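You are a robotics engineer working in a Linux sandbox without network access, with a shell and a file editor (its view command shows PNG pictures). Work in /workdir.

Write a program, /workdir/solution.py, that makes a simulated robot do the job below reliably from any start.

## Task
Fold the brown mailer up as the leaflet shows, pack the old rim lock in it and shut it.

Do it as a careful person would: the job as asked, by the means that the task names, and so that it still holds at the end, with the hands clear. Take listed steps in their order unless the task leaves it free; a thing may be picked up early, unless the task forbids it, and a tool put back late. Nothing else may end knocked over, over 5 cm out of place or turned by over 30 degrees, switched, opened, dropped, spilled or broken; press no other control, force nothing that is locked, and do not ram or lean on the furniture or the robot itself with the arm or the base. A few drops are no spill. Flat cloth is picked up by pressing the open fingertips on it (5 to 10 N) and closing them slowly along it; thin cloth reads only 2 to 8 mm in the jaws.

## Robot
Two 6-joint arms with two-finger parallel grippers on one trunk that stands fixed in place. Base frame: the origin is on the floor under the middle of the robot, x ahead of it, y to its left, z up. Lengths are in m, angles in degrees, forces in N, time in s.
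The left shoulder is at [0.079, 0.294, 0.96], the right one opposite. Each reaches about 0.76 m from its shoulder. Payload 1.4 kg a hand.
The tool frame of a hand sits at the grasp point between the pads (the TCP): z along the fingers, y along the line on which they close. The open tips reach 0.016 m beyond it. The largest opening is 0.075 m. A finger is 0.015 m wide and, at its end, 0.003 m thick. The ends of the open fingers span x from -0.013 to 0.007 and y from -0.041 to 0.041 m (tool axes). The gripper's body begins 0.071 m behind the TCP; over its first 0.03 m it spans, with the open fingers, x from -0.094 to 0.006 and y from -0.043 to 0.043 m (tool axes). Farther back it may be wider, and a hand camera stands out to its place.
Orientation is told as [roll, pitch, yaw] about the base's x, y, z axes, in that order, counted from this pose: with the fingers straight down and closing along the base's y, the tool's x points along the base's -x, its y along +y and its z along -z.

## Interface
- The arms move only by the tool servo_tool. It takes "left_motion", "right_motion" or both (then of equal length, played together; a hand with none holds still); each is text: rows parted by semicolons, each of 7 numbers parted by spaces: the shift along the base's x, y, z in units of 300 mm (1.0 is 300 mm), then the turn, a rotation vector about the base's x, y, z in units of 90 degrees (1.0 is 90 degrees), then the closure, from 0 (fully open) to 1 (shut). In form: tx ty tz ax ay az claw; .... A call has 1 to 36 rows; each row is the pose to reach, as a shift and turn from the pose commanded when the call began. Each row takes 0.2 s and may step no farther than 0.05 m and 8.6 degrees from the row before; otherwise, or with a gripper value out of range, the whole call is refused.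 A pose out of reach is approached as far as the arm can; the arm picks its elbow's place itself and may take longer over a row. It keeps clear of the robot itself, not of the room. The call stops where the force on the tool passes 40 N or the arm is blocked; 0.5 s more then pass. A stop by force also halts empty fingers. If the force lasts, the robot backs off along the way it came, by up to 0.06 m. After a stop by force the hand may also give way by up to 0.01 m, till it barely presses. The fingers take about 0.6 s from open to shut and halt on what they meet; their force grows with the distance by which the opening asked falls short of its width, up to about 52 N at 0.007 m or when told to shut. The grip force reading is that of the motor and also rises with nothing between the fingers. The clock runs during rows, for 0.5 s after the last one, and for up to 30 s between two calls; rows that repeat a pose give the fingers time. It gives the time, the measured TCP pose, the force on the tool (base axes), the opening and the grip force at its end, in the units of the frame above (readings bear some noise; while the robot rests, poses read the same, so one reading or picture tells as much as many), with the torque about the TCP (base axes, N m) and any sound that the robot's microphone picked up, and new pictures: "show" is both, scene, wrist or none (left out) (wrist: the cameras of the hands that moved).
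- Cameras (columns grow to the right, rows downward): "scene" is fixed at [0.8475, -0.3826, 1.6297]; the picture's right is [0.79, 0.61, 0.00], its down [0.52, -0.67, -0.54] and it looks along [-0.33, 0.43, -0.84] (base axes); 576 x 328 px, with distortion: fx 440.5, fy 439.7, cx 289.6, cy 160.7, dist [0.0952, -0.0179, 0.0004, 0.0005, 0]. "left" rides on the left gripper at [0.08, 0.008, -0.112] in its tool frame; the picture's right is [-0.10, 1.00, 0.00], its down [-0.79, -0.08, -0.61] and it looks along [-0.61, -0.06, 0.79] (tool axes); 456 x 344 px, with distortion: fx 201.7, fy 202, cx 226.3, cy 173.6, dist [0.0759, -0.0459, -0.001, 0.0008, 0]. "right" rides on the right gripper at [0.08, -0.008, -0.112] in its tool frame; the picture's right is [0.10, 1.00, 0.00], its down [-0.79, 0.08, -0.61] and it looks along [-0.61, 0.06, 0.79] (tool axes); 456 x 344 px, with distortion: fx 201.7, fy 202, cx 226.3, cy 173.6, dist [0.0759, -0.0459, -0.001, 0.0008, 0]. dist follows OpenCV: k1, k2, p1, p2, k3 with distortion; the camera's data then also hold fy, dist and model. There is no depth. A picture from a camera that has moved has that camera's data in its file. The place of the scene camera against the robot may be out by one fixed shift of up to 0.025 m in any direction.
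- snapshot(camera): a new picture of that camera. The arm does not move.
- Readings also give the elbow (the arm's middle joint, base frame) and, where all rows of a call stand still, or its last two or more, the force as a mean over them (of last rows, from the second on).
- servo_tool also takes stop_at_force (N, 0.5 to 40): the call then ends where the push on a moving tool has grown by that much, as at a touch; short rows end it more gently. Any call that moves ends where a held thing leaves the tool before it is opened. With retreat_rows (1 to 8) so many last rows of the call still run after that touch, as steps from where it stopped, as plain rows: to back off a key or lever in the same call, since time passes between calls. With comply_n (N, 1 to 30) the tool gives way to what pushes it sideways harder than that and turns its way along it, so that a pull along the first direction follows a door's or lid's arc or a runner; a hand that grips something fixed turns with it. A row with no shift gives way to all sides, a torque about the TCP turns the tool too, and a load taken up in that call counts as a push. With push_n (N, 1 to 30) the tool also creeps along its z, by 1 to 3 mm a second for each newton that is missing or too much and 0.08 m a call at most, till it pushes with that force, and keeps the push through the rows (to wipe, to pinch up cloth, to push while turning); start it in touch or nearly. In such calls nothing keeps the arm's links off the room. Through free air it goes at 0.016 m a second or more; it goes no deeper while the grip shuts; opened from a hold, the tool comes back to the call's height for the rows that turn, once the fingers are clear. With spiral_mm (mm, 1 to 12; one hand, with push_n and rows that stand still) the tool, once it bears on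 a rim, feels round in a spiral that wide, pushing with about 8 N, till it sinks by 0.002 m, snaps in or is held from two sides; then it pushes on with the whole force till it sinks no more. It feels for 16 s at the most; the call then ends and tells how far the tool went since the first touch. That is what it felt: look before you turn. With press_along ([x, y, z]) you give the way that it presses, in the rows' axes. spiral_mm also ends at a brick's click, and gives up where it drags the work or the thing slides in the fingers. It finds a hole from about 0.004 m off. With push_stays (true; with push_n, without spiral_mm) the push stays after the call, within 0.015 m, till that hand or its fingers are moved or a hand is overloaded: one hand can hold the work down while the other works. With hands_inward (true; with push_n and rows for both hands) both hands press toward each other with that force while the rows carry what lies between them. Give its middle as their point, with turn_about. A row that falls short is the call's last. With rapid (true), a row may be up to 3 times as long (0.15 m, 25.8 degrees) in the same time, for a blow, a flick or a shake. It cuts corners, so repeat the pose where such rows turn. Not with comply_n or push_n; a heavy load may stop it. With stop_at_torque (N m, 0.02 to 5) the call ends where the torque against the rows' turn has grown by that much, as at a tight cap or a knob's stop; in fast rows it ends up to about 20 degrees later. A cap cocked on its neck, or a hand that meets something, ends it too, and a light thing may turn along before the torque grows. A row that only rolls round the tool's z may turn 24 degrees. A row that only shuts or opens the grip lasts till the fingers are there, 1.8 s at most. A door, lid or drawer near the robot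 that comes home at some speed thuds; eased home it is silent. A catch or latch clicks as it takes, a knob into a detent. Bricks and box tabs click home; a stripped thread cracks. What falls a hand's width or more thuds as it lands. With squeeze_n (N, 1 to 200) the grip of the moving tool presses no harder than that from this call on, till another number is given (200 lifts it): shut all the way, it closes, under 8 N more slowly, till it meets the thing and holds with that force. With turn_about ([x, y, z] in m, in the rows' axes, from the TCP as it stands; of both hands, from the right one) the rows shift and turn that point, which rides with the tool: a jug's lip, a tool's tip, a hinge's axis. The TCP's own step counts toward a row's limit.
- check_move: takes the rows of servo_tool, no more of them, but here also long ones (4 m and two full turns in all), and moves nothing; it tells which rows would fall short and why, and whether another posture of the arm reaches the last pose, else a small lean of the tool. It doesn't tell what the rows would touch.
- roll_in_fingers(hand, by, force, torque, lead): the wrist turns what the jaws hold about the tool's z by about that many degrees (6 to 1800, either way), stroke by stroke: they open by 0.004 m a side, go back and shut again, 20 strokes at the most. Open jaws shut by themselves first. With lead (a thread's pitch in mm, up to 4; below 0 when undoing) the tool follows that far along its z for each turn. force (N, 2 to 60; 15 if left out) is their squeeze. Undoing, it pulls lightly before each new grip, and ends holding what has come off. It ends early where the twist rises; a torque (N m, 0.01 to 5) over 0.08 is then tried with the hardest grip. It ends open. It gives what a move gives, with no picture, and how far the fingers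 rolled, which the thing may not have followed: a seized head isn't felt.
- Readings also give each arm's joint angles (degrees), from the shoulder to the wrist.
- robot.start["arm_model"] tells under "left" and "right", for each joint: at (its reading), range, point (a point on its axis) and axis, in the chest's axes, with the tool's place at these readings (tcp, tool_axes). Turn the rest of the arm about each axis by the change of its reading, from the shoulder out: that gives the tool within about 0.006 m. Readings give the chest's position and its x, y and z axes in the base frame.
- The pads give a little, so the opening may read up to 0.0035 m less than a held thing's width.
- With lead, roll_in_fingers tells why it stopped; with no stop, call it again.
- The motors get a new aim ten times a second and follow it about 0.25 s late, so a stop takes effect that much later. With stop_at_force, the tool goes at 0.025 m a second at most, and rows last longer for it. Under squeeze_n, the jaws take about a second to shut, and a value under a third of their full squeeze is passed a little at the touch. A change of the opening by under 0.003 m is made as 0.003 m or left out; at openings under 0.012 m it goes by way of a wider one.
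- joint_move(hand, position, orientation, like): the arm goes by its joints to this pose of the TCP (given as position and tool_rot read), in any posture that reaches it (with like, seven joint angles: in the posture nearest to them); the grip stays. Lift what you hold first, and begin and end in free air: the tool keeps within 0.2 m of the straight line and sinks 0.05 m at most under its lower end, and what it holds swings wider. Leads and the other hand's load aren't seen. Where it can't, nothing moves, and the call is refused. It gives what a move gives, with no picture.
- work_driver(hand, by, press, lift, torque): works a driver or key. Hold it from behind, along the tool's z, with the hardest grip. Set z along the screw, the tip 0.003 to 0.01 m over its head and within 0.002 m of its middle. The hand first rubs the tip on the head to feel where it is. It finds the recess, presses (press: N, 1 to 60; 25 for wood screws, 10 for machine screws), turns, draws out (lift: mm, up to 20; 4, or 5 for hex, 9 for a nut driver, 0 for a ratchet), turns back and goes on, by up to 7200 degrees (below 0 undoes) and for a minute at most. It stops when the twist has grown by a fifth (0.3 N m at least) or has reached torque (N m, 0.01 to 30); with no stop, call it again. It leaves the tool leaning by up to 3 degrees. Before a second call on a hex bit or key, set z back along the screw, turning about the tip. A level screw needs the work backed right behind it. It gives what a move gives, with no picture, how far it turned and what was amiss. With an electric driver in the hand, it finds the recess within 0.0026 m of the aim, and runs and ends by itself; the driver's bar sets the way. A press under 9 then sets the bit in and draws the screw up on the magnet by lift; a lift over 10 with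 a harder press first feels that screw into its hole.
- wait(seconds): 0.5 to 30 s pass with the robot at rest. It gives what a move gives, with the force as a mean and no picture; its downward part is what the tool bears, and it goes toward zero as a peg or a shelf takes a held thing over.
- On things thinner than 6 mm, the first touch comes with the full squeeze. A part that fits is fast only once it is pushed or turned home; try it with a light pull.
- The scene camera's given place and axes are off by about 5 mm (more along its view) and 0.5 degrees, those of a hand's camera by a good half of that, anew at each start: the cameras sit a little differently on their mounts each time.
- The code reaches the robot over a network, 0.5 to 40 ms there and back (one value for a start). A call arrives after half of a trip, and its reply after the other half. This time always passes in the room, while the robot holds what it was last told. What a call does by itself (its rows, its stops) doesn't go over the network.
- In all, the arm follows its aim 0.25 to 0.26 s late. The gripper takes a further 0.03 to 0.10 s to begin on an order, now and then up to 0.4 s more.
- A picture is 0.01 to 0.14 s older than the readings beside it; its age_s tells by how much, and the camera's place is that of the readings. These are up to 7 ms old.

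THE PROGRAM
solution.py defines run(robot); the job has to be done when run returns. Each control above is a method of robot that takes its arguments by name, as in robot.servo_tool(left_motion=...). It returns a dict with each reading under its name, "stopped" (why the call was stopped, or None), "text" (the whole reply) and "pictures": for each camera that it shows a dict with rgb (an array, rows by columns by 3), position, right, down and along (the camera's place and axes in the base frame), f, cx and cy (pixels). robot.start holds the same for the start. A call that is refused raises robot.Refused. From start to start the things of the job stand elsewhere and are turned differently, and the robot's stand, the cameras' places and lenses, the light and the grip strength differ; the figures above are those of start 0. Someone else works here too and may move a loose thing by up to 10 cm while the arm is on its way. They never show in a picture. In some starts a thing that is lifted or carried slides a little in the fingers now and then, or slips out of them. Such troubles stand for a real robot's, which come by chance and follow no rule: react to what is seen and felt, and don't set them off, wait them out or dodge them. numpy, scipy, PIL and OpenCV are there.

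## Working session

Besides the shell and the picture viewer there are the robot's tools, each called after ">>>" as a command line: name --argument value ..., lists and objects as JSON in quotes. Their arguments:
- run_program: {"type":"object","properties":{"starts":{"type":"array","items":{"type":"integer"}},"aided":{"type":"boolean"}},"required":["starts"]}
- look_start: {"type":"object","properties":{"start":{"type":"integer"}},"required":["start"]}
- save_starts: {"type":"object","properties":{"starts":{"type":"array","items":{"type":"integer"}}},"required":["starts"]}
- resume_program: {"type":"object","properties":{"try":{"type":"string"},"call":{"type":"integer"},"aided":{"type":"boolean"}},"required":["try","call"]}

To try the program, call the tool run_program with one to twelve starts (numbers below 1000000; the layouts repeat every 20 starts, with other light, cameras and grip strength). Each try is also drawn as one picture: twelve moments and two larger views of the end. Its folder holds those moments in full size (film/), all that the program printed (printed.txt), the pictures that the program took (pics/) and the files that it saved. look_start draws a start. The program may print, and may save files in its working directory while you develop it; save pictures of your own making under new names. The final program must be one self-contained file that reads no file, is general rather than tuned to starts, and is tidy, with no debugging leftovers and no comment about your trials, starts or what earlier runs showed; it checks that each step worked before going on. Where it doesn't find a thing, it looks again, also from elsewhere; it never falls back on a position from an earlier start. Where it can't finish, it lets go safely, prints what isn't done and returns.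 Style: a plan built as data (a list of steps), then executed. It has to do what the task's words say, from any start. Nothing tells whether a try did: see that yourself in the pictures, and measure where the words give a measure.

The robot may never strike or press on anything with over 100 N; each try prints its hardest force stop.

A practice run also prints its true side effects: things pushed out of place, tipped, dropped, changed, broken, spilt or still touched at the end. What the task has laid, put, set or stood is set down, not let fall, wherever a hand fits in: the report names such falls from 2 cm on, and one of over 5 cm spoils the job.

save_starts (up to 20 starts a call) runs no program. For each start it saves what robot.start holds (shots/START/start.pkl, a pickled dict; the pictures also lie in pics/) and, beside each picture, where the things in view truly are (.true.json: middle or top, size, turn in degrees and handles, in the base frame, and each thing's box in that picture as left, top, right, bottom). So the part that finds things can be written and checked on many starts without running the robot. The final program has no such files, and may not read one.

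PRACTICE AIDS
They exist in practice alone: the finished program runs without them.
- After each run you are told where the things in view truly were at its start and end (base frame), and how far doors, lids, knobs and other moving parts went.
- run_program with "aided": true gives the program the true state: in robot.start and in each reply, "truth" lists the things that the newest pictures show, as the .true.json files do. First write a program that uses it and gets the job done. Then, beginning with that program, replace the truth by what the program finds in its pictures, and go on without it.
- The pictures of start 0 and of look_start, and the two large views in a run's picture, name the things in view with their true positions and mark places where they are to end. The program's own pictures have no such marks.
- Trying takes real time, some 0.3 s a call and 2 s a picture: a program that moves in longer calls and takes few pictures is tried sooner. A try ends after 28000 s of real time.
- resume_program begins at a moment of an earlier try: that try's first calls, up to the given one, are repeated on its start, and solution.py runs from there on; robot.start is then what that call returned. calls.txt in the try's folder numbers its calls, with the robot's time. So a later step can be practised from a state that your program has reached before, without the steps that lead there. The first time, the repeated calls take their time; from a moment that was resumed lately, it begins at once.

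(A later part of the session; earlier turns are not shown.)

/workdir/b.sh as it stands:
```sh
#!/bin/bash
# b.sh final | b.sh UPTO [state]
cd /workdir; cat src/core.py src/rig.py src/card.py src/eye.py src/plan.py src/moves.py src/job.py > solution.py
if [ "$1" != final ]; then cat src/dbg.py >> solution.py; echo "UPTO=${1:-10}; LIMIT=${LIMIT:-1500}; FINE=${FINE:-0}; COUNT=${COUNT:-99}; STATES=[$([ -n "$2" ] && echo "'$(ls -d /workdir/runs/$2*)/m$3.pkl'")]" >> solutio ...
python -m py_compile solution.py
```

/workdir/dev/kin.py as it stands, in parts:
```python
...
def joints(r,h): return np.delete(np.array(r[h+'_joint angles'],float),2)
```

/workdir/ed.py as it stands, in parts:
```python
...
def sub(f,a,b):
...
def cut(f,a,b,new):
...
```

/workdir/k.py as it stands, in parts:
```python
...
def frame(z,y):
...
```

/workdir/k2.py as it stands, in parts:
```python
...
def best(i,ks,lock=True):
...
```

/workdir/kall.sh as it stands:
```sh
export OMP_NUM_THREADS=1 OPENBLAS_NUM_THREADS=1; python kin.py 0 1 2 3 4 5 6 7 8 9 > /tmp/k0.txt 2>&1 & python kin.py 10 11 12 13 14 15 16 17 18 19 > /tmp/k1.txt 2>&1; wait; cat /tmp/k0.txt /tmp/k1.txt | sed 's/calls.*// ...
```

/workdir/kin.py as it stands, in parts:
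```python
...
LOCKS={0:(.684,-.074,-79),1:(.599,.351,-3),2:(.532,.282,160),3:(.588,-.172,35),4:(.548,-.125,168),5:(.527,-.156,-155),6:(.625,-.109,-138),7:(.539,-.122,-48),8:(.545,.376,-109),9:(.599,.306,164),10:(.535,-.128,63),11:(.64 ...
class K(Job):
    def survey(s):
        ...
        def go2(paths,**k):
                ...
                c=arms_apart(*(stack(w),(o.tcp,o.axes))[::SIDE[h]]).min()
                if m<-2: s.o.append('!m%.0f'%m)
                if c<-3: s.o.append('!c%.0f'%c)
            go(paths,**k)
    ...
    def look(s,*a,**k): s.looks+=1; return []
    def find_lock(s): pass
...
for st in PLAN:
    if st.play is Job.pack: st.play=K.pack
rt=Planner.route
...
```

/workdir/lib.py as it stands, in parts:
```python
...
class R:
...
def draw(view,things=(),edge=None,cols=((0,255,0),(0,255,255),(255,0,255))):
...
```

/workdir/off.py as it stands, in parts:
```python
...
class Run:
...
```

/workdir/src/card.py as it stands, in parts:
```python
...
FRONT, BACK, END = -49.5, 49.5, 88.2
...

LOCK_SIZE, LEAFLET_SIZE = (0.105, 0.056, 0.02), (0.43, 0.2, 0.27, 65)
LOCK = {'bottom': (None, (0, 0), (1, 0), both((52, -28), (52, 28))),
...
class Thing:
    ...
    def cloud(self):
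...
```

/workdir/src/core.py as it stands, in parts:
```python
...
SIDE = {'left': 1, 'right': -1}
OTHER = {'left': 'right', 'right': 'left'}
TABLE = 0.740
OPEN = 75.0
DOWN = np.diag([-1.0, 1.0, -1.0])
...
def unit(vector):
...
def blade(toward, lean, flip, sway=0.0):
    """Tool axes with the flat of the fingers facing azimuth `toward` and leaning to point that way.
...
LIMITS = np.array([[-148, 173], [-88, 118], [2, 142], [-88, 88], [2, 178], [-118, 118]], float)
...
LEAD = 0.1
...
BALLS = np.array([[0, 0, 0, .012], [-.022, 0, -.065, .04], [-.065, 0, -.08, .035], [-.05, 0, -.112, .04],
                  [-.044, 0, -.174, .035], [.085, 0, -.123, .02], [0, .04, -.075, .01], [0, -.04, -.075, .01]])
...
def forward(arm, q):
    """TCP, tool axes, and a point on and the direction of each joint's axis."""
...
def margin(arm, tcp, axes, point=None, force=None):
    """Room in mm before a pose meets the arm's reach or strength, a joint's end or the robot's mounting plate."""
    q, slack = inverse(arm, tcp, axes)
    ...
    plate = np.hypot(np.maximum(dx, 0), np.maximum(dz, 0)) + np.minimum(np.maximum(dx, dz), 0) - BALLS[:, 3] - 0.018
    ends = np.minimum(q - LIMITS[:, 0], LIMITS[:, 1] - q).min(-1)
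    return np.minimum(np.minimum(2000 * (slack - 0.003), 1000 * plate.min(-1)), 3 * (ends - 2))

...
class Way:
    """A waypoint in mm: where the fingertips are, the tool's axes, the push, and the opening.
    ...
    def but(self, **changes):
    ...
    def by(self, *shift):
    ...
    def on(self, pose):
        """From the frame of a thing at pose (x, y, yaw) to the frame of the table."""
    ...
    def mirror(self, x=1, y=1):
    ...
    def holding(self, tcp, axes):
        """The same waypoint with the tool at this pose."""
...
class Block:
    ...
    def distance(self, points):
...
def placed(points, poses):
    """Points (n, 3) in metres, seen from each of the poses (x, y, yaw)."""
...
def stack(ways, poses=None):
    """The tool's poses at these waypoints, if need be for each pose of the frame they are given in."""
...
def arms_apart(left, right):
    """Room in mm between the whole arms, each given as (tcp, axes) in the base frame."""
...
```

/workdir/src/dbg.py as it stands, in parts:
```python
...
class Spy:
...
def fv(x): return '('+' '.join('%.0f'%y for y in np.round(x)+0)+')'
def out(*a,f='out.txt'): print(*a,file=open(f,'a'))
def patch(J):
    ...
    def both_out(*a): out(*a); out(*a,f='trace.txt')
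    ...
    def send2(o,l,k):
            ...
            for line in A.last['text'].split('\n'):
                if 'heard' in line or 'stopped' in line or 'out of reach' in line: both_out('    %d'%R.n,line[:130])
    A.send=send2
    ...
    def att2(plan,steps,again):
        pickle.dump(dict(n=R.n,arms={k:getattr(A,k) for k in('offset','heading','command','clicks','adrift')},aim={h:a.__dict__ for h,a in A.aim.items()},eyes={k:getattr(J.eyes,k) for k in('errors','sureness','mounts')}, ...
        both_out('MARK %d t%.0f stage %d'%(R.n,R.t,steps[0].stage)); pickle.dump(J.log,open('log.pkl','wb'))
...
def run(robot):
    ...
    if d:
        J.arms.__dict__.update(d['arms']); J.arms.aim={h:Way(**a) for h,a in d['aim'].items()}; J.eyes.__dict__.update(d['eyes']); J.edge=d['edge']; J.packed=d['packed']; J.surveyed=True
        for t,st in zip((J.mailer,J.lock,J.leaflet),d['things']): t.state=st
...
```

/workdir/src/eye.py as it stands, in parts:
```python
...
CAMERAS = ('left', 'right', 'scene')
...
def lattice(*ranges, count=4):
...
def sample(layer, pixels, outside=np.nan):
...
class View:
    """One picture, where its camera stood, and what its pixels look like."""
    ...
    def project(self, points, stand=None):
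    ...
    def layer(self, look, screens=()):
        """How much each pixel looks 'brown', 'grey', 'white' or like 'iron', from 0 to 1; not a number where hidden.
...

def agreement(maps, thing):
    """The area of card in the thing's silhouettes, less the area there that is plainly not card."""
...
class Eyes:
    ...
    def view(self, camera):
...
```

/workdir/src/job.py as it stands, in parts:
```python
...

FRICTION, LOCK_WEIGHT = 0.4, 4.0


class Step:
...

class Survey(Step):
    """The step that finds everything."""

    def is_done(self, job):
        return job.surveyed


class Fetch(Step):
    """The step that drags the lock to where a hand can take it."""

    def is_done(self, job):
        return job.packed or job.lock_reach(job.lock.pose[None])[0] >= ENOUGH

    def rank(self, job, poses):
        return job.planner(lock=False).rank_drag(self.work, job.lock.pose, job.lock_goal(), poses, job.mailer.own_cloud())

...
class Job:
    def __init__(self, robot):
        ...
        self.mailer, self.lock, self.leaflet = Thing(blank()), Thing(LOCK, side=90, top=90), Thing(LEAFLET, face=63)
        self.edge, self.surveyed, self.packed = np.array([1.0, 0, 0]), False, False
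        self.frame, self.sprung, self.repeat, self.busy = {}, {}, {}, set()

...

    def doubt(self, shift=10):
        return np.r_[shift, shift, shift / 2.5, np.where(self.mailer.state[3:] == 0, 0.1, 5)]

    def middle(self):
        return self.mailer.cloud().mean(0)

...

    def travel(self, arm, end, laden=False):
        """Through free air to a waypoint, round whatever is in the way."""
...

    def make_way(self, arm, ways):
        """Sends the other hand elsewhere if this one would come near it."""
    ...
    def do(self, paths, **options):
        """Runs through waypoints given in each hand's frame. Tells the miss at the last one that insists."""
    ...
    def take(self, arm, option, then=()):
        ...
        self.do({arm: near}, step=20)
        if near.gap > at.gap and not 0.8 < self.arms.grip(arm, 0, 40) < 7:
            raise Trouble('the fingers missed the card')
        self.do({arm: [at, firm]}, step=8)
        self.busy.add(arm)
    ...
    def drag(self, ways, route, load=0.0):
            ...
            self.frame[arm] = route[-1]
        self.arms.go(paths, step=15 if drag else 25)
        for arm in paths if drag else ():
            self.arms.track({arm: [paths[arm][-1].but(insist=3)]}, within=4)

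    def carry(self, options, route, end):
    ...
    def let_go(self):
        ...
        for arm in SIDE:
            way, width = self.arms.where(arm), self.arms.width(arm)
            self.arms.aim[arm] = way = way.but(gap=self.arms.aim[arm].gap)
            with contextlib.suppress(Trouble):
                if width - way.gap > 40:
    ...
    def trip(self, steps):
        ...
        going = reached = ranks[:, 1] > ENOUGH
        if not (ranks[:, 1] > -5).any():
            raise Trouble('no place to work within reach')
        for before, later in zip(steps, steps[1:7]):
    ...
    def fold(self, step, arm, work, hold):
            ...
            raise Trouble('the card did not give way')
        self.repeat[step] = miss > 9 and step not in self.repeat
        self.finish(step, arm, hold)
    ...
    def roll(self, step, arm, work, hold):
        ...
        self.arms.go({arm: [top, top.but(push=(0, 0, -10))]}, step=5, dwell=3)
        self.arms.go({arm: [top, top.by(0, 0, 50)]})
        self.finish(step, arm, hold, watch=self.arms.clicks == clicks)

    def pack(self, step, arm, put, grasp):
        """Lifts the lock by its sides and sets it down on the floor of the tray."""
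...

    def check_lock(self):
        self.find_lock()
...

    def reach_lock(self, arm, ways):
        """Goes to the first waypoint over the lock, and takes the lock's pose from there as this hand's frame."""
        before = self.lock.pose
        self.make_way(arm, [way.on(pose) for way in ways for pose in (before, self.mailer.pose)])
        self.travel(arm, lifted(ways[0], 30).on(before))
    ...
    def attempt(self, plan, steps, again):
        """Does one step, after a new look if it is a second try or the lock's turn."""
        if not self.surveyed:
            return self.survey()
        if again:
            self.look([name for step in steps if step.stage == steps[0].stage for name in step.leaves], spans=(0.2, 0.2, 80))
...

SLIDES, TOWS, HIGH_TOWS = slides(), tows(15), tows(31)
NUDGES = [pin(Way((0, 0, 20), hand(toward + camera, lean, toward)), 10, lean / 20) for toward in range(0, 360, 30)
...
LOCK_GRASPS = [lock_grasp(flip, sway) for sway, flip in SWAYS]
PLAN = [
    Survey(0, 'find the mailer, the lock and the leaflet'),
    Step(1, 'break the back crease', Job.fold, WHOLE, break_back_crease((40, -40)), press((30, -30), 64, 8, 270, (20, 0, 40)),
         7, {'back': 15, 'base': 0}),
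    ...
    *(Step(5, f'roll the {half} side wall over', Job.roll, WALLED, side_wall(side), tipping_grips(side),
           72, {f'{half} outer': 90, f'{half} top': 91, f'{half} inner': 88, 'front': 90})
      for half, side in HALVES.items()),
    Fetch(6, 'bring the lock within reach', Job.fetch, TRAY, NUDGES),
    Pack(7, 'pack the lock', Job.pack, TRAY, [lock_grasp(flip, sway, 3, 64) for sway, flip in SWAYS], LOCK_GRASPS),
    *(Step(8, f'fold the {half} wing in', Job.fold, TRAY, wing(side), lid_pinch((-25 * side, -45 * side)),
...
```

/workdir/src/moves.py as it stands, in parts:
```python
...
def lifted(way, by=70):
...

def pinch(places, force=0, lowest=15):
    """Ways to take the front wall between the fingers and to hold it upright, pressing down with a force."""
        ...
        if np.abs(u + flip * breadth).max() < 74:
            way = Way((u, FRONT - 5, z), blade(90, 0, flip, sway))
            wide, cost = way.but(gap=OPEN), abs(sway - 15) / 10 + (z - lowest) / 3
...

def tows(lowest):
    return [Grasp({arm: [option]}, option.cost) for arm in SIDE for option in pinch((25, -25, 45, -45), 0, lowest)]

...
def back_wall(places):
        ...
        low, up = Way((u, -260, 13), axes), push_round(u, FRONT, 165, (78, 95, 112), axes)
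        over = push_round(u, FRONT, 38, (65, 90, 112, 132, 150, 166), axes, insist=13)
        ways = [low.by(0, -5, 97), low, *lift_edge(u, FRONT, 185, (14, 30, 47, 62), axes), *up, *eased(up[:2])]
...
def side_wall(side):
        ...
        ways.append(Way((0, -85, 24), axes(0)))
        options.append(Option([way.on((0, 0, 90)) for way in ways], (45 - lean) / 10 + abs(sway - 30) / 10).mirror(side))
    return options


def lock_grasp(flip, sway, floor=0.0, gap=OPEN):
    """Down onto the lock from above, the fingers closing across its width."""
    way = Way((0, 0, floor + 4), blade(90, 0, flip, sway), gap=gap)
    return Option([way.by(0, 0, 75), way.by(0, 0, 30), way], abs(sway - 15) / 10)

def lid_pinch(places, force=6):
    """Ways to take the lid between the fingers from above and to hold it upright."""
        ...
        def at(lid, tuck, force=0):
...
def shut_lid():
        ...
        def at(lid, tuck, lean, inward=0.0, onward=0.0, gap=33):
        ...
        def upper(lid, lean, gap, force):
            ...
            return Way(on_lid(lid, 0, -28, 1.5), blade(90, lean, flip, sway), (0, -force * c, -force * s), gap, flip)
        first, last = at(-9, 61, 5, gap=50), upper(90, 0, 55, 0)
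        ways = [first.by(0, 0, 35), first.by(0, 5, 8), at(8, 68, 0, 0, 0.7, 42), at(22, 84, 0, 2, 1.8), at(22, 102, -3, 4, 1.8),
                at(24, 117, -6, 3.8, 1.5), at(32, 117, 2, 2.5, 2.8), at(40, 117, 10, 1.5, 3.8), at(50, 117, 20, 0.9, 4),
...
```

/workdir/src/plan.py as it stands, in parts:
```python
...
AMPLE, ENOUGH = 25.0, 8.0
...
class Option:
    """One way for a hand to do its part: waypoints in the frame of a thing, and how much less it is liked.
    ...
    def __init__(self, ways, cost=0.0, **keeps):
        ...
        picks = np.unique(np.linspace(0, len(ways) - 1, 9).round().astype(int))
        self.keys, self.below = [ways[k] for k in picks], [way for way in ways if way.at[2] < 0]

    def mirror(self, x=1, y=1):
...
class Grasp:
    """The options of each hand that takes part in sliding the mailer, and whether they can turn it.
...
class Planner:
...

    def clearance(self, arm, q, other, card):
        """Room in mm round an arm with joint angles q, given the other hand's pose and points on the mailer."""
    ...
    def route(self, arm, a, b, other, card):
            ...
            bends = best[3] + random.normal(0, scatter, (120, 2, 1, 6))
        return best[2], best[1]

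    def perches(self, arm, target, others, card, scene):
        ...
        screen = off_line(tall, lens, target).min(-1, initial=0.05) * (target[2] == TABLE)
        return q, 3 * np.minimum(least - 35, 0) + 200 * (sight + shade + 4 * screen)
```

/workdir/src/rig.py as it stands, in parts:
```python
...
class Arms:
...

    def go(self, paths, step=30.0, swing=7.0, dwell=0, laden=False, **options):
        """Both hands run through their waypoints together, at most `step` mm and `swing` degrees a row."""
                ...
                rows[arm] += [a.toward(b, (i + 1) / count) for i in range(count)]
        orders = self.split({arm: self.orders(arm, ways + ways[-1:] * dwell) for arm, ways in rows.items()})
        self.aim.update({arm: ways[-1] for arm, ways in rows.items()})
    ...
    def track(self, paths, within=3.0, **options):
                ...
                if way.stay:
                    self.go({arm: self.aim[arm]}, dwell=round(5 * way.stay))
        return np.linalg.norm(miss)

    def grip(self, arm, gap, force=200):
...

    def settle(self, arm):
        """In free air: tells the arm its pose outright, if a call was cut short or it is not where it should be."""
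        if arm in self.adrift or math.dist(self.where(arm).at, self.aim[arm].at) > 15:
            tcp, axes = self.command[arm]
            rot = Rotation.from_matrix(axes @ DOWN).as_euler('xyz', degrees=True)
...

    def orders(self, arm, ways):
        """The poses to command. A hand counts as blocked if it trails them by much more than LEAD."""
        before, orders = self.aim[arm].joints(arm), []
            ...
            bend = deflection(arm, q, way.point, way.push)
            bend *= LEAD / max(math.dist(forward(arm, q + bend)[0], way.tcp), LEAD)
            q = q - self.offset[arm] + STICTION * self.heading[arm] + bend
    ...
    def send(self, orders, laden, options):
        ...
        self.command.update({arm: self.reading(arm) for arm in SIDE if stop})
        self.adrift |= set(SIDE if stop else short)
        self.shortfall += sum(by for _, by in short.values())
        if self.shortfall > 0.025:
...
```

```bash
cd /workdir && cp -r src /tmp/src_072 && cat > /tmp/p.py <<'E'
from ed import *
# body
sub('core',"""    ends = np.minimum(q - LIMITS[:, 0], LIMITS[:, 1] - q).min(-1)
    return np.minimum(np.minimum(2000 * (slack - 0.003), 1000 * plate.min(-1)), 3 * (ends - 2))""",
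"""    shoulder = np.linalg.norm(at - [0.06, 0.3 * SIDE[arm], 0.96], axis=-1) - BALLS[:, 3] - 0.08
    ends = np.minimum(q - LIMITS[:, 0], LIMITS[:, 1] - q).min(-1)
    return np.minimum.reduce([2000 * (slack - 0.003), 1000 * np.minimum(plate, shoulder).min(-1), 3 * (ends - 2)])""")
sub('core',"a joint's end or the robot's mounting plate.","a joint's end or the robot's body.")
# lead, shortfalls
sub('rig',"dwell=0, laden=False, **options):","dwell=0, lead=LEAD, laden=False, **options):")
sub('rig',"self.orders(arm, ways + ways[-1:] * dwell)","self.orders(arm, ways + ways[-1:] * dwell, lead)")
sub('rig','''    def orders(self, arm, ways):
        """The poses to command. A hand counts as blocked if it trails them by much more than LEAD."""''','''    def orders(self, arm, ways, lead):
        """The poses to command, at most `lead` beyond the hand: it counts as blocked if it trails them by much more."""''')
sub('rig',"bend *= LEAD / max(math.dist(forward(arm, q + bend)[0], way.tcp), LEAD)","bend *= lead / max(math.dist(forward(arm, q + bend)[0], way.tcp), lead)")
sub('rig',"""                    self.go({arm: self.aim[arm]}, dwell=round(5 * way.stay))
""","""                    self.go({arm: self.aim[arm]}, dwell=round(5 * way.stay))
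                    miss = way.at - self.where(arm).at
""")
sub('rig','''    def settle(self, arm):
        """In free air: tells the arm its pose outright, if a call was cut short or it is not where it should be."""
        if arm in self.adrift or math.dist(self.where(arm).at, self.aim[arm].at) > 15:
''','''    def relax(self, arm):
        """Takes the place where the hand is as its aim."""
        self.aim[arm] = self.where(arm)
        if arm in self.adrift:
            self.command[arm] = self.reading(arm)
            self.settle(arm)

    def settle(self, arm):
        """Tells the arm its pose outright, if a call fell short or the hand is not where it should be."""
        if arm in self.adrift or math.dist(self.where(arm).at, self.aim[arm].at) > 15:
''')
sub('rig',"""        self.adrift |= set(SIDE if stop else short)
""","""        self.adrift = set() if stop else self.adrift | set(short)
""")
# keys
sub('plan',"""        self.keys, self.below = [ways[k] for k in picks], [way for way in ways if way.at[2] < 0]
""","""        hardest = [way.but(push=way.push + way.insist * unit(way.push)) for way in ways if way.stay]
        self.keys, self.below = [ways[k] for k in picks] + hardest, [way for way in ways if way.at[2] < 0]
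""")
sub('plan',"""        return best[2], best[1]
""","""        touch = arms_apart(*(forward(arm, best[2][6:])[:2], other)[::SIDE[arm]]).min()
        return best[2], min(best[1], 3 * touch + 12)
""")
sub('plan',"""        return q, 3 * np.minimum(least - 35, 0) + 200 * (sight + shade + 4 * screen)""",
"""        score = 3 * np.minimum(least - 35, 0) + 200 * (sight + shade + 4 * screen) - np.maximum(q[:, 0] - 45, 0) / 2
        return q[least > 5], score[least > 5]""")
sub('moves',"(65, 90, 112, 132, 150, 166), axes, insist=13)","(65, 90, 112, 132, 150, 166), axes, insist=16)")
sub('moves',"way = Way((u, FRONT - 5, z), blade(90, 0, flip, sway))","way = Way((u, FRONT - 5 * (lowest < 30), z), blade(90, 0, flip, sway))")
sub('moves',"""        first, last = at(-9, 61, 5, gap=50), upper(90, 0, 55, 0)
        ways = [first.by(0, 0, 35), first.by(0, 5, 8), at(8""","""        first, last = at(8, 68, 0, gap=50).by(0, 64, 2), upper(90, 0, 55, 0)
        ways = [first.by(0, 0, 45), first, at(8""")
E
python /tmp/p.py; cat ed.py
```

```text
def path(f): return '/workdir/src/'+f+('' if f.endswith('.py') else '.py')
def sub(f,a,b):
    s=open(path(f)).read(); assert s.count(a)==1,(f,s.count(a),a); open(path(f),'w').write(s.replace(a,b))
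def cut(f,a,b,new):
    s=open(path(f)).read(); assert s.count(a)==1,(f,s.count(a),a); i=s.index(a); j=s.index(b,i+1) if b else len(s); open(path(f),'w').write(s[:i]+new+s[j:])
```

```bash
cd /workdir && cat > /tmp/t.py <<'E'
from off import *
AB=lambda k:({'base':'tilt'}.get(k,k[:2]) if ' ' not in k else ''.join(w[0] for w in k.split()))
r=Run('072_start2'); J=r.J
for rec in r.L[::7]:
    J.mailer.state=rec['after']
    print(rec['calls'][0][1],' '.join('%s%.0f/%.0f'%(AB(k),J.mailer[k],v) for k,v in rec['angles'].items()))
E
python /tmp/t.py
```

```text
6 fr1/0 ba-0/-0 li0/-0 lfe-0/-0 lbe-2/0 lo2/-0 lt0/-0 li0/0 rfe1/-0 rbe-0/0 ro2/-0 rt-1/0 ri-2/0 tilt-0/0
70 fr-3/0 ba-1/0 li1/-0 tu-2/0 lfe1/0 lbe-1/0 lo-0/0 lt-1/-0 lw1/0 rfe-3/0 rbe-0/0 ro1/0 rw-1/0 tilt-0/0
122 fr5/1 ba11/14 li4/0 tu-3/0 lbe1/0 lo2/1 lw-4/0 rfe-5/0 rbe1/0 ro2/1 rt-1/-0 ri-1/-0 rw2/0 tilt-0/0
185 fr60/54 ba12/14 li2/0 tu-1/0 lfe-1/0 lbe1/0 lo3/1 rfe-6/-1 rbe-2/0 ro0/1 rt-1/-0 ri0/-0 rw-1/0 tilt-1/0
273 fr58/60 ba90/88 li-20/-19 tu-0/1 lfe1/0 lbe-41/-40 lo3/0 lt-2/-0 li-1/-0 lw-1/0 rfe90/80 ro2/0 rw4/-1 tilt1/0
329 fr87/88 ba83/84 li-17/-19 lfe-1/0 lo2/0 lt-2/-0 li0/-0 rfe90/80 rbe89/80 ro1/0 rt-3/-0 ri1/-0 rw2/-1 tilt0/0
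400 fr91/90 ba83/89 li-10/-19 tu3/1 lfe79/85 lbe93/89 lo1/1 lt-1/1 lw8/0 ro88/89 rt90/94 ri88/85 rw-1/-1 tilt1/0
489 fr92/90 ba88/89 li-21/-19 tu11/1 lo89/89 lt91/89 li88/90 lw3/0 ro88/89 rt86/94 ri88/85 rw6/-1 tilt-0/0
544 fr88/90 ba89/91 li-2/-6 tu2/0 lo86/89 lt91/89 li88/90 lw81/88 ro89/89 rt76/94 ri88/85 rw93/93 tilt0/0
617 fr89/90 ba87/89 li-5/-8 tu71/70 lo87/89 lt90/89 li88/90 lw86/88 ro87/89 rt53/94 ri88/86 rw93/93 tilt0/0
```

```bash
cd /workdir && cat > /tmp/p.py <<'E'
from ed import *
sub('rig',"self.adrift = set() if stop else self.adrift | set(short)","self.adrift |= set(SIDE if stop else short)")
sub('rig',"if a call fell short or the hand","if a call was cut short or the hand")
sub('moves',"def pinch(places, force=0, lowest=15):","def pinch(places, force=0, lowest=15, v=FRONT - 5):")
sub('moves',"way = Way((u, FRONT - 5 * (lowest < 30), z), blade(90, 0, flip, sway))","way = Way((u, v, z), blade(90, 0, flip, sway))")
sub('moves',"""def tows(lowest):
    return [Grasp({arm: [option]}, option.cost) for arm in SIDE for option in pinch((25, -25, 45, -45), 0, lowest)]""",
"""def tows(lowest, v):
    return [Grasp({arm: [option]}, option.cost) for arm in SIDE for option in pinch((25, -25, 45, -45), 0, lowest, v)]""")
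sub('moves',"""def lock_grasp(flip, sway, floor=0.0, gap=OPEN):""","""def lock_grasp(flip, sway, floor=(0, 0, 0), gap=OPEN):""")
sub('moves',"way = Way((0, 0, floor + 4), blade(90, 0, flip, sway), gap=gap)","way = Way(floor, blade(90, 0, flip, sway), gap=gap).by(0, 0, 4)")
sub('job',"tows(15), tows(31)","tows(15, FRONT - 5), tows(31, FRONT)")
sub('job',"lock_grasp(flip, sway, 3, 64)","lock_grasp(flip, sway, (0, 3, 3), 64)")
cut('job',"class Survey(Step):","class Fetch(Step):",'''class Survey(Step):
    """The step that finds everything."""

    def is_done(self, job):
        return job.surveyed


class Clear(Step):
    """The step that makes room to work."""

    def is_done(self, job):
        return not job.crowded


''')
sub('job',"""        self.edge, self.surveyed, self.packed = np.array([1.0, 0, 0]), False, False
""","""        self.edge, self.surveyed, self.crowded, self.packed = np.array([1.0, 0, 0]), False, None, False
""")
cut('job',"    def doubt(self, shift=10):","    def middle(self):",'''    def doubt(self, shift=10):
        """How far each part of the mailer's state may be off. Creases that are set flat or square count as sure."""
        return np.r_[shift, shift, shift / 2.5, np.where(np.abs((self.mailer.state[3:] + 45) % 90 - 45) < 0.01, 0.001, 5)]

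''')
cut('job',"    def travel(self, arm, end, laden=False):","    def make_way(self",'''    def route(self, arm, end, laden=False):
        """Waypoints through free air to this one, round whatever is in the way, and the least room along them."""
        other, card = self.arms.aim[OTHER[arm]], self.mailer.cloud()
        if laden:
            card = (card + lattice((-35, 35), (-35, 35), (0, 0), count=2)[::2, None]).reshape(-1, 3)
        planner = self.planner(lock=not laden)
        path, least = planner.route(arm, self.arms.aim[arm].joints(arm), end.joints(arm), (other.tcp, other.axes), card)
        return [end.holding(*forward(arm, q)[:2]) for q in path[2:-1:2]] + [end], least

    def travel(self, arm, end, laden=False, first=True):
        """Takes a hand to a waypoint. If the way is tight, the other hand goes home first, unless it holds on."""
        ways, least = self.route(arm, end, laden)
        if least < 5 and first and OTHER[arm] not in self.busy:
            with contextlib.suppress(Trouble):
                self.travel(OTHER[arm], HOME[OTHER[arm]], first=False)
            ways, least = self.route(arm, end, laden)
        if least < -8:
            raise Trouble(f'no free way for the {arm} hand')
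        self.arms.go({arm: ways}, step=45, swing=8, laden=laden)
        self.arms.settle(arm)

    def perch(self, arm, target=None, avoid=(), unlike=()):
        """Takes a hand out of the way, to where its camera sees the mailer or another target."""
        others, target = stack([self.arms.aim[OTHER[arm]], *avoid]), self.middle() if target is None else target
        scene = np.array(self.robot.start['pictures']['scene']['position'])
        q, score = self.planner().perches(arm, target, others, self.mailer.cloud(), scene)
        if len(unlike):
            score += np.linalg.norm((q[:, None] - unlike) * (1, 1, 1, 1, 1.5, 0.7), axis=-1).min(1) / 2
        else:
            score -= np.abs(q - self.arms.aim[arm].joints(arm)).max(1) / 6
        self.travel(arm, HOME[arm].holding(*forward(arm, q[score.argmax()])[:2]) if len(q) else HOME[arm])

''')
sub('job',"""FRICTION, LOCK_WEIGHT = 0.4, 4.0
""","""FRICTION, LOCK_WEIGHT = 0.4, 4.0
HOME = {arm: Way((270, 380 * side, 260), DOWN, gap=OPEN) for arm, side in SIDE.items()}
""")
sub('job',"""        if near.gap > at.gap and not 0.8 < self.arms.grip(arm, 0, 40) < 7:
            raise Trouble('the fingers missed the card')
""","""        if near.gap > at.gap:
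            self.do({arm: at.but(gap=near.gap)}, step=10)
            if not 0.8 < self.arms.grip(arm, 0, 40) < 7:
                raise Trouble('the fingers missed the card')
""")
sub('job',"""        self.arms.go(paths, step=15 if drag else 25)
        for arm in paths if drag else ():
            self.arms.track({arm: [paths[arm][-1].but(insist=3)]}, within=4)
""","""        self.arms.go(paths, step=15 if drag else 25, lead=0.07)
        for arm in paths if drag else ():
            self.arms.track({arm: [paths[arm][-1].but(insist=3)]}, within=4, lead=0.08)
""")
sub('job',"""            way, width = self.arms.where(arm), self.arms.width(arm)
            self.arms.aim[arm] = way = way.but(gap=self.arms.aim[arm].gap)
""","""            self.arms.relax(arm)
            way, width = self.arms.aim[arm], self.arms.width(arm)
""")
sub('job',"""        if not (ranks[:, 1] > -5).any():
""","""        if not reached.any() and self.crowded is None and not self.packed:
            self.crowded = True
            raise Trouble('the lock may be in the way')
        if not (ranks[:, 1] > -5).any():
""")
sub('job',"self.repeat[step] = miss > 9 and step not in self.repeat","self.repeat[step] = miss > 7 and step not in self.repeat and any(way.stay for way in work.ways)")
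cut('job',"    def pack(self, step, arm, put, grasp):","    def check_lock(self):",'''    def lift_lock(self, arm, grasp, then):
        self.reach_lock(arm, grasp.ways, then)
        self.do({arm: grasp.ways}, step=20)
        if abs(self.arms.grip(arm, 0) - 1000 * LOCK_SIZE[1]) > 6:
            raise Trouble('the fingers missed the lock')
        self.do({arm: loaded(grasp.ways[0])}, step=20, laden=True)

    def lower_lock(self, arm, put, pose):
        self.frame[arm] = pose
        self.do({arm: loaded(put.ways[0]).but(insist=3)}, laden=True)
        self.do({arm: [*map(loaded, put.ways[1:]), put.ways[-1].but(gap=0)]}, step=10, laden=True)
        if self.arms.where(arm).at[2] > 22 or self.arms.width(arm) < 45:
            raise Trouble('the lock did not come down where it should')
        self.arms.grip(arm, put.ways[-1].gap)
        self.do({arm: put.ways[0]}, step=20)
        self.lock.pose = pose

    def set_aside(self):
        """Puts the lock down far from where it lies and from the mailer."""
        self.find_lock()
        arm, grasp, pose = self.planner(lock=False).aside(LOCK_GRASPS, self.lock.pose, self.mailer.cloud())
        if arm:
            self.lift_lock(arm, grasp, [way.on(pose) for way in grasp.ways])
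            self.travel(arm, loaded(grasp.ways[0]).on(pose), laden=True)
            self.lower_lock(arm, grasp, pose)
            self.find_lock()
            self.perch(arm)
        self.crowded = False

    def pack(self, step, arm, put, grasp):
        """Lifts the lock by its sides and sets it down on the floor of the tray."""
        self.lift_lock(arm, grasp, [way.on(self.mailer.pose) for way in put.ways])
        self.travel(arm, loaded(put.ways[0]).on(self.mailer.pose), laden=True)
        self.look()
        self.lower_lock(arm, put, self.mailer.pose)
        self.check_lock()
        self.perch(arm)
        self.look()

''')
sub('job',"    def reach_lock(self, arm, ways):","    def reach_lock(self, arm, ways, then=()):")
sub('job',"[way.on(pose) for way in ways for pose in (before, self.mailer.pose)])","[way.on(before) for way in ways] + list(then))")
sub('job',"""        if not self.surveyed:
            return self.survey()
        if again:""","""        if not steps[0].work:
            return steps[0].play(self)
        if again:""")
sub('job',"""    Survey(0, 'find the mailer, the lock and the leaflet'),
""","""    Survey(0, 'find the mailer, the lock and the leaflet', Job.survey),
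    Clear(0, 'set the lock aside if it is in the way', Job.set_aside),
""")
sub('job',"{f'{half} outer': 90, f'{half} top': 91, f'{half} inner': 88, 'front': 90})","dict.fromkeys((f'{half} outer', f'{half} top', f'{half} inner', 'front', 'back'), 90))")
sub('moves','''def lid_pinch(places''','''def loaded(way):
    return way.but(gap=0, push=(0, 0, LOCK_WEIGHT))


def lid_pinch(places''')
sub('job',"FRICTION, LOCK_WEIGHT = 0.4, 4.0","FRICTION = 0.4")
sub('card',"LOCK_SIZE, LEAFLET_SIZE = (0.105, 0.056, 0.02), (0.43, 0.2, 0.27, 65)","LOCK_SIZE, LOCK_WEIGHT, LEAFLET_SIZE = (0.105, 0.056, 0.02), 4.0, (0.43, 0.2, 0.27, 65)")
sub('plan','''    def clearance(self, arm, q, other, card):''','''    def aside(self, grasps, source, card):
        """The arm, the grasp and the pose with which a thing is put farthest from where it lies and from the mailer."""
        poses = source + lattice((-300, 300), (-300, 300), (-60000, 60000), count=13)
        spots = poses * (1, 1, 0) + (0, 0, TABLE)
        gaps = [cKDTree(card).query(spots)[0], np.linalg.norm((poses - source)[:, :2], axis=1) / 1.5]
        gaps += [block.distance(spots) for block in self.blocks] + [self.inside(spots) / 500, 2 * (poses[:, 0] - 0.22)]
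        best = (0, None, None, None)
        for arm in SIDE:
            reach = np.minimum(self.margins(arm, grasps, poses), self.margins(arm, grasps, source[None]))
            score = np.where(reach > 0, 1000 * np.min(gaps, 0) - 90 + np.minimum(reach, AMPLE), 0)
            k, index = np.unravel_index(score.argmax(), score.shape)
            best = max(best, (score.max(), arm, grasps[k], poses[index]), key=lambda entry: entry[0])
        return best[1:]

    def clearance(self, arm, q, other, card):''')
sub('dbg',"""if 'heard' in line or 'stopped' in line or 'out of reach' in line: both_out('    %d'%R.n,line[:130])""",
"""if 'heard' in line or 'stopped' in line: both_out('    %d'%R.n,line[:90])
                elif 'out of reach' in line: both_out('    %d'%R.n,line.replace('hand out of reach, approached as far as the arm can','')[:90],*[fv(A.last[h+'_joint angles']) for h in SIDE])""")
sub('dbg',"packed=J.packed,","packed=J.packed,crowded=J.crowded,")
sub('dbg',"J.packed=d['packed'];","J.packed=d['packed']; J.crowded=d.get('crowded');")
E
python /tmp/p.py && ./b.sh final && sed -i 's/    def let_go(s): s.o.append(.LETGO.); raise KeyError/    def let_go(s):\n        s.o.append("LETGO")\n        if not s.crowded: raise KeyError\n    def set_aside(s): s.robot.hold=.056; Job.set_aside(s); s.robot.hold=.002; s.o.append("ASIDE%s"%s.lock.pose.round(2))/; s/^    if st.play is Job.pack: st.play=K.pack/    if st.play is Job.pack: st.play=K.pack\n    if st.play is Job.set_aside: st.play=K.set_aside/' kin.py && bash kall.sh
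```

```text
Still running in the background as job /tmp/bash_jobs.1000/9d8effdd38f6 (pid 10167).
```

```bash
cat /tmp/bash_jobs.1000/9d8effdd38f6/stdout | cut -c1-330; cat /tmp/bash_jobs.1000/9d8effdd38f6/stderr | tail -5
```

```text
0 [lr4 44 -3 -31] 1r23 2r22 [l5 44 4 -1] 3l25 [l15 39 22 -91] 4r25 4l25 4l25 4r24 5l25 5r23 6r25 6r25 7l21 8r21 [l5 34 17 -106] 8l25 9r25 10r25 | t553 cpu47 
1 [l4 34 22 -9] 1r25 2r25 3l13 [l11 41 24 -84] 4r25 4r25 4l23 4l23 5r25 5l13 [l17 34 29 96] 7l25 8r15 [l13 31 37 -129] 8r25 9l14 10l15 | t512 cpu24 
2 [lr7 31 19 -7] !c-15 1r10 2r9 3l13 [l10 38 24 -82] 4r25 4r25 4l16 4l14 [l3 41 19 -82] 5l23 5r16 [l16 36 22 83] 7l25 8r22 8l24 [l7 36 24 -7] 9l25 10l25 | t536 cpu36 
3 [l5 34 -8 -16] 1r22 2r21 3l25 [l13 44 2 -91] 4r25 4l25 4r25 4l22 5r25 5l25 7r19 [l2 42 -1 -91] 8l25 8r18 9r17 10r16 !m-4 | t504 cpu35 
4 [lr2 31 9 -25] !c-39 [lr2 31 8 -43] !c-20 [l6 29 -4 -43] [l4 34 -10 -43] 1r24 2r22 [r9 34 -0 2] 3l25 [l16 41 -13 -88] 4l25 4r25 4l25 4r20 5r25 5l25 [l13 36 12 -103] 7r25 8l25 8r14 9r25 10r25 | t578 cpu68 
5 [l8 31 -5 -9] 1r24 2r23 3l25 [r13 31 -0 126] 4r25 4r21 [r19 43 10 -84] 4r25 4r25 5r25 5l25 7r25 8r25 [l3 38 10 -99] 8l25 9r25 10r25 | t517 cpu53 
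6 [l4 39 1 -20] !c-21 1r25 2r25 3l25 [l8 44 4 -95] 4l25 4l25 4r25 4r18 5l25 5r25 7r17 [l4 39 9 -95] 8l25 8r25 9r25 10r17 | t498 cpu33 
7 [lr4 32 4 -57] [lr4 32 -3 -49] [lr3 32 -8 -34] !c-4 1r25 2r25 3l16 [r28 39 -11 116] 4r25 4l20 4r15 [r5 39 -6 71] 4l25 [l22 39 2 -94] 5l24 [l4 39 -6 -79] 5r25 [l11 29 4 -124] 7r25 8l25 [l5 32 4 -64] 8r25 9l25 10l25 | t647 cpu74 
8 [lr1 26 28 -25] !m-8 !m-8 !m-8 [lr7 33 22 0] 1r25 2r24 3l11 [l11 38 26 -86] 4l25 4r21 4r17 4l15 5r11 !m-4 !m-19 5l9 [l12 38 28 49] 7l25 8r20 [l15 43 33 -146] 8r25 9l25 10l25 | t550 cpu51 
9 [l4 35 24 46] [lr2 35 22 29] [lr2 35 21 11] [lr3 35 16 -4] !c-28 1r25 2r25 3l25 [l12 40 21 -94] 4r25 4l25 4r25 4l25 5l25 5r18 !m-16 [r5 32 19 -109] 7l25 8r25 8l25 9r25 10r25 | t557 cpu39 
10 [lr3 34 3 -16] [l4 30 -6 -16] [lr2 30 -8 -31] !c-28 1r21 2r21 3l11 [r15 42 -13 -91] 4l25 4r25 4l25 4r19 5l25 5r25 [l10 32 -1 -106] 7r25 8l16 [l3 32 -1 -61] 8r25 9l25 10l25 | t579 cpu74 
11 [lr3 40 -5 -34] [l3 35 -7 -34] 1r25 2r25 3l21 [l13 43 8 -94] 4l25 4l24 4r25 4r21 5l25 5r25 6r25 6r25 [l7 35 15 -109] 7r25 8l25 8r17 9r25 10r25 | t559 cpu51 
break the back crease: the lock may be in the way
12 [lr3 28 10 -22] !c-4 [lr2 28 10 -40] !c-22 LETGO ASIDE[   0.71   -0.33 -162.  ] [lr7 31 -0 -40] !c-64 [lr6 36 -10 -38] !c-16 [l1 33 -10 -38] 1r25 2r24 3l16 [r8 43 -13 -83] 4r25 4l25 4r25 4l25 5r25 5l25 7r25 [l9 41 5 -98] 8l25 8r14 9r17 10r25 | t626 cpu112 
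13 [lr2 47 18 -87] [lr2 47 17 -69] [lr5 42 12 -54] [l2 37 12 -54] 1r25 2r24 [l12 45 17 51] 3l24 4r23 4r17 [l11 42 15 -84] 4r25 4r25 5r24 5l25 7r25 8r25 [l9 42 15 51] 8r25 9r25 10r25 | t594 cpu97 
14 [l5 35 10 -24] [l2 35 5 -24] 1r23 2r22 3l25 [l9 45 5 -99] 4l25 4l25 4r25 4r15 5l25 5r23 [r11 35 20 -114] 7l25 8r25 8l25 9r25 10r25 | t505 cpu41 
15 [l6 33 17 -14] 1r25 2r25 3l14 [l11 40 20 -89] 4r25 4l25 4r25 4l25 5r23 5l14 [l16 35 25 91] 7l24 8r23 8l17 [l5 35 25 166] 9l25 10l25 | t531 cpu36 
16 [lr6 34 6 -47] !c-33 1r9 [lr3 31 4 -32] 2r25 3l23 [l12 44 1 -92] 4l25 4r25 4l25 4r21 5l25 5r25 [l9 36 14 -107] 7r25 8l25 8r14 9r25 10r25 | t545 cpu41 
break the back crease: the lock may be in the way
17 [lr2 32 13 -15] LETGO ASIDE[   0.72   -0.29 -178.  ] [l7 41 5 -15] [lr4 39 0 -30] 1r21 2r20 3l24 [l6 44 0 -90] 4l25 4r25 4r25 4l25 5l25 5r25 7r25 [l9 37 13 -105] 8l25 8r15 9r25 10r25 | t551 cpu98 
18 [lr1 32 2 -58] !c-7 [lr1 32 2 -43] [lr2 32 2 -25] !c-3 [lr4 32 -6 -10] !c-28 1r19 2r18 3l25 [l14 42 -13 -85] 4r25 4l20 4r19 4l20 5r25 5l20 [l11 40 9 -70] 7r25 8r25 [l7 32 7 -115] 8l25 9r25 10r17 | t587 cpu59 
19 [l7 36 -9 -44] [l1 36 -12 -44] 1r24 2r24 [r9 33 1 1] 3l25 [r15 43 -12 -89] 4l25 4l25 4r25 4r20 5r25 5l25 [r18 31 18 -104] 7r25 8r15 8l14 9r25 10r14 | t524 cpu48 
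```

```bash
cd /workdir && ls shots/12 shots/12/pics | head; python - <<'E'
from lib import *
import glob
from PIL import Image
LAY=pickle.load(open('layouts.pkl','rb'))
ims=[]
for i,spot in ((12,(.71,-.33)),(17,(.72,-.29))):
    J=Job(R(start(i))); v=View('scene',J.robot.start['pictures']['scene'],None,np.zeros(12)); J.lock.pose=(*spot,0); J.leaflet.pose=LAY[i][1]
    ims.append(draw(v,[J.lock,J.leaflet],LAY[i][0]))
cv2.imwrite('/tmp/a.png',np.hstack(ims)[...,::-1])
E
```

```text
shots/12:
pics
start.pkl

shots/12/pics:
000_left.json
000_left.png
000_left.true.json
000_right.json
000_right.png
```

View /tmp/a.png

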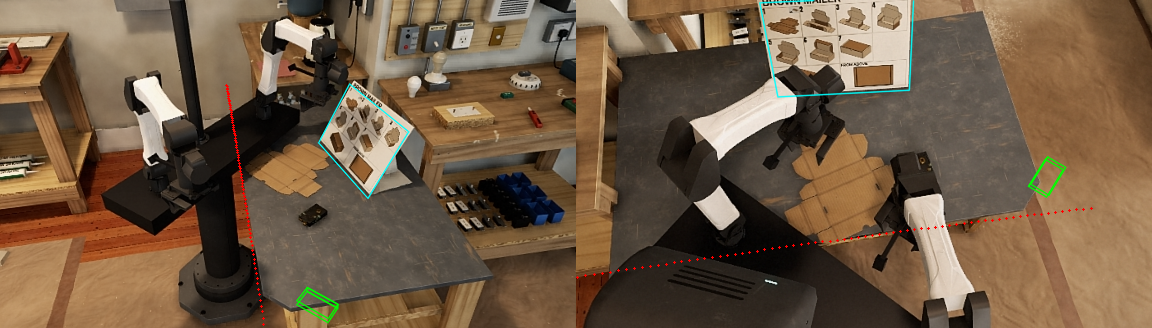

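```bash
cd /workdir && cat > /tmp/p.py <<'E'
from ed import *
cut('plan',"    def aside(self, grasps, source, card):","    def clearance(",'''    def aside(self, grasps, source, poses, card):
        """The arm, the grasp and the pose with which a thing is put well away from where it lies and from the mailer."""
        spots, best = poses * (1, 1, 0) + (0, 0, TABLE), (0, None, None, None)
        gaps = [block.distance(spots) for block in self.blocks] + [self.inside(spots) / 1000, poses[:, 0] - 0.2]
        gaps += [cKDTree(card).query(spots)[0], np.linalg.norm((poses - source)[:, :2], axis=1)]
        for arm in SIDE if len(poses) else ():
            reach = np.minimum(self.margins(arm, grasps, poses), self.margins(arm, grasps, source[None]))
            score = np.where(reach > 0, 1000 * np.min(gaps, 0) - 90 + np.minimum(reach, AMPLE), 0)
            k, index = np.unravel_index(score.argmax(), score.shape)
            best = max(best, (score.max(), arm, grasps[k], poses[index]), key=lambda entry: entry[0])
        return best[1:]

''')
sub('job',"""        arm, grasp, pose = self.planner(lock=False).aside(LOCK_GRASPS, self.lock.pose, self.mailer.cloud())
""","""        poses = self.lock.pose + lattice((-240, 240), (-240, 240), (-60000, 60000), count=13)
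        poses = poses[bare([self.eyes.view(camera) for camera in CAMERAS], poses)]
        arm, grasp, pose = self.planner(lock=False).aside(LOCK_GRASPS, self.lock.pose, poses, self.mailer.cloud())
""")
sub('eye','''def agreement(maps, thing):''','''def bare(views, poses):
    """Whether the grey of the table is seen all round each of these poses."""
    points = placed(lattice((-100, 100), (-80, 80), (0, 0), count=3)[::3] + (0, 0, TABLE), poses)
    votes = np.nansum([sample(view.layer('grey'), view.project(points)) - 0.6 for view in views], 0)
    return (votes >= 0).all(1) & ((votes > 0).sum(1) > 6)


def agreement(maps, thing):''')
E
python /tmp/p.py; sed -i 's/^class K(Job):/import lib\nlib.bare=lambda views,poses:bare0([View("scene",J.robot.start["pictures"]["scene"],None,np.zeros(12))],poses)\nbare0=bare\nclass K(Job):/' kin.py
sed -i "s/if m<-2: s.o.append('!m%.0f'%m)/if m<-2: s.o.append('!m%.0f'%m+(str(w[-1].at.round())+str(w[-1].joints(h).round()) if m<-10 else ''))/; s/if c<-3: s.o.append/if c<-3 and len(paths)<2: s.o.append/" kin.py
export OMP_NUM_THREADS=1; python kin.py 12 8 > /tmp/k0.txt & python kin.py 17 9 > /tmp/k1.txt; wait; cat /tmp/k0.txt /tmp/k1.txt
```

```text
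break the back crease: the lock may be in the way
12 [lr3 28 10 -22] [lr2 28 10 -40] LETGO ASIDE[   0.67   -0.19 -162.  ] [lr7 31 -0 -40] [lr6 36 -10 -38] [l1 33 -10 -38] 1r25 2r24 3l16 [r11 46 -3 -83] 4r25 4l25 4r25 4l22 5r25 5l24 7r23 [l6 41 5 -98] 8l25 8r14 9r17 10r25 | t639 cpu110 calls309 looks58
8 [lr1 26 28 -25] !m-8 !m-8 !m-8 [lr7 33 22 0] 1r25 2r24 3l11 [l11 38 26 -86] 4l25 4r21 4r17 4l15 5r11 !m-4 !m-19[384. 180. 101.][ 60.  75.  14.  73. 115.  52.] 5l9 [l12 38 28 49] 7l25 8r20 [l15 43 33 -146] 8r25 9l25 10l25 | t550 cpu50 calls267 looks51
break the back crease: the lock may be in the way
17 [lr2 32 13 -15] LETGO ASIDE[ 6.80e-01 -1.10e-01 -1.78e+02] [lr3 34 11 -29] [lr5 36 5 -44] [l4 39 -3 -44] 1r25 2r19 3l18 [l11 44 12 -89] 4l25 4r25 4r25 4l25 5l25 5r25 7r25 8r17 [l3 39 12 -104] 8l25 9r25 10r25 | t583 cpu103 calls288 looks55
9 [l4 35 24 46] [lr2 35 22 29] [lr2 35 21 11] [lr3 35 16 -4] 1r25 2r25 3l25 [l12 40 21 -94] 4r25 4l25 4r25 4l25 5l25 5r18 !m-16[391. 135. 101.][ 55.  74.  14.  81. 107.  57.] [r5 32 19 -109] 7l25 8r25 8l25 9r25 10r25 | t557 cpu39 calls276 looks54
```

```bash
cd /workdir && cat > /tmp/p.py <<'E'
from ed import *
sub('moves',"""        options.append(Option([way.on((0, 0, 90)) for way in ways], (45 - lean) / 10 + abs(sway - 30) / 10).mirror(side))
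""","""        options.append(Option([way.on((0, 0, 90)) for way in ways], (45 - lean) / 10 + abs(sway - 30) / 10).mirror(side))
        options[-1].keys.append(lifted(options[-1].ways[-1], 60))
""")
sub('job',"top.by(0, 0, 50)]})","top.by(0, 0, 40)]})")
E
python /tmp/p.py; LIMIT=2500 ./b.sh 10; cat > o.sh <<'E'
# short log of a run: o.sh NNN
for d in runs/$1*; do echo "== $d"; grep -v "^MARK\|^   lock .* True\|^ \[\[\|^survey\|^   look\|lock at" $d/out.txt | cut -c1-${2:-150} | sed 's/the commanded pose is now the measured one//; s/^ > //; s/^ carried/c/; s/ opt / /; s/^ *//; s/heard: //; s/fold the //; s/ in:/:/; s/roll the //; s/raise the //; s/ side wall over/ wall/; s/break the back //' | tr '\n' ';' | sed 's/;/; /g'; echo; done
E
```

```text
(no output)
```

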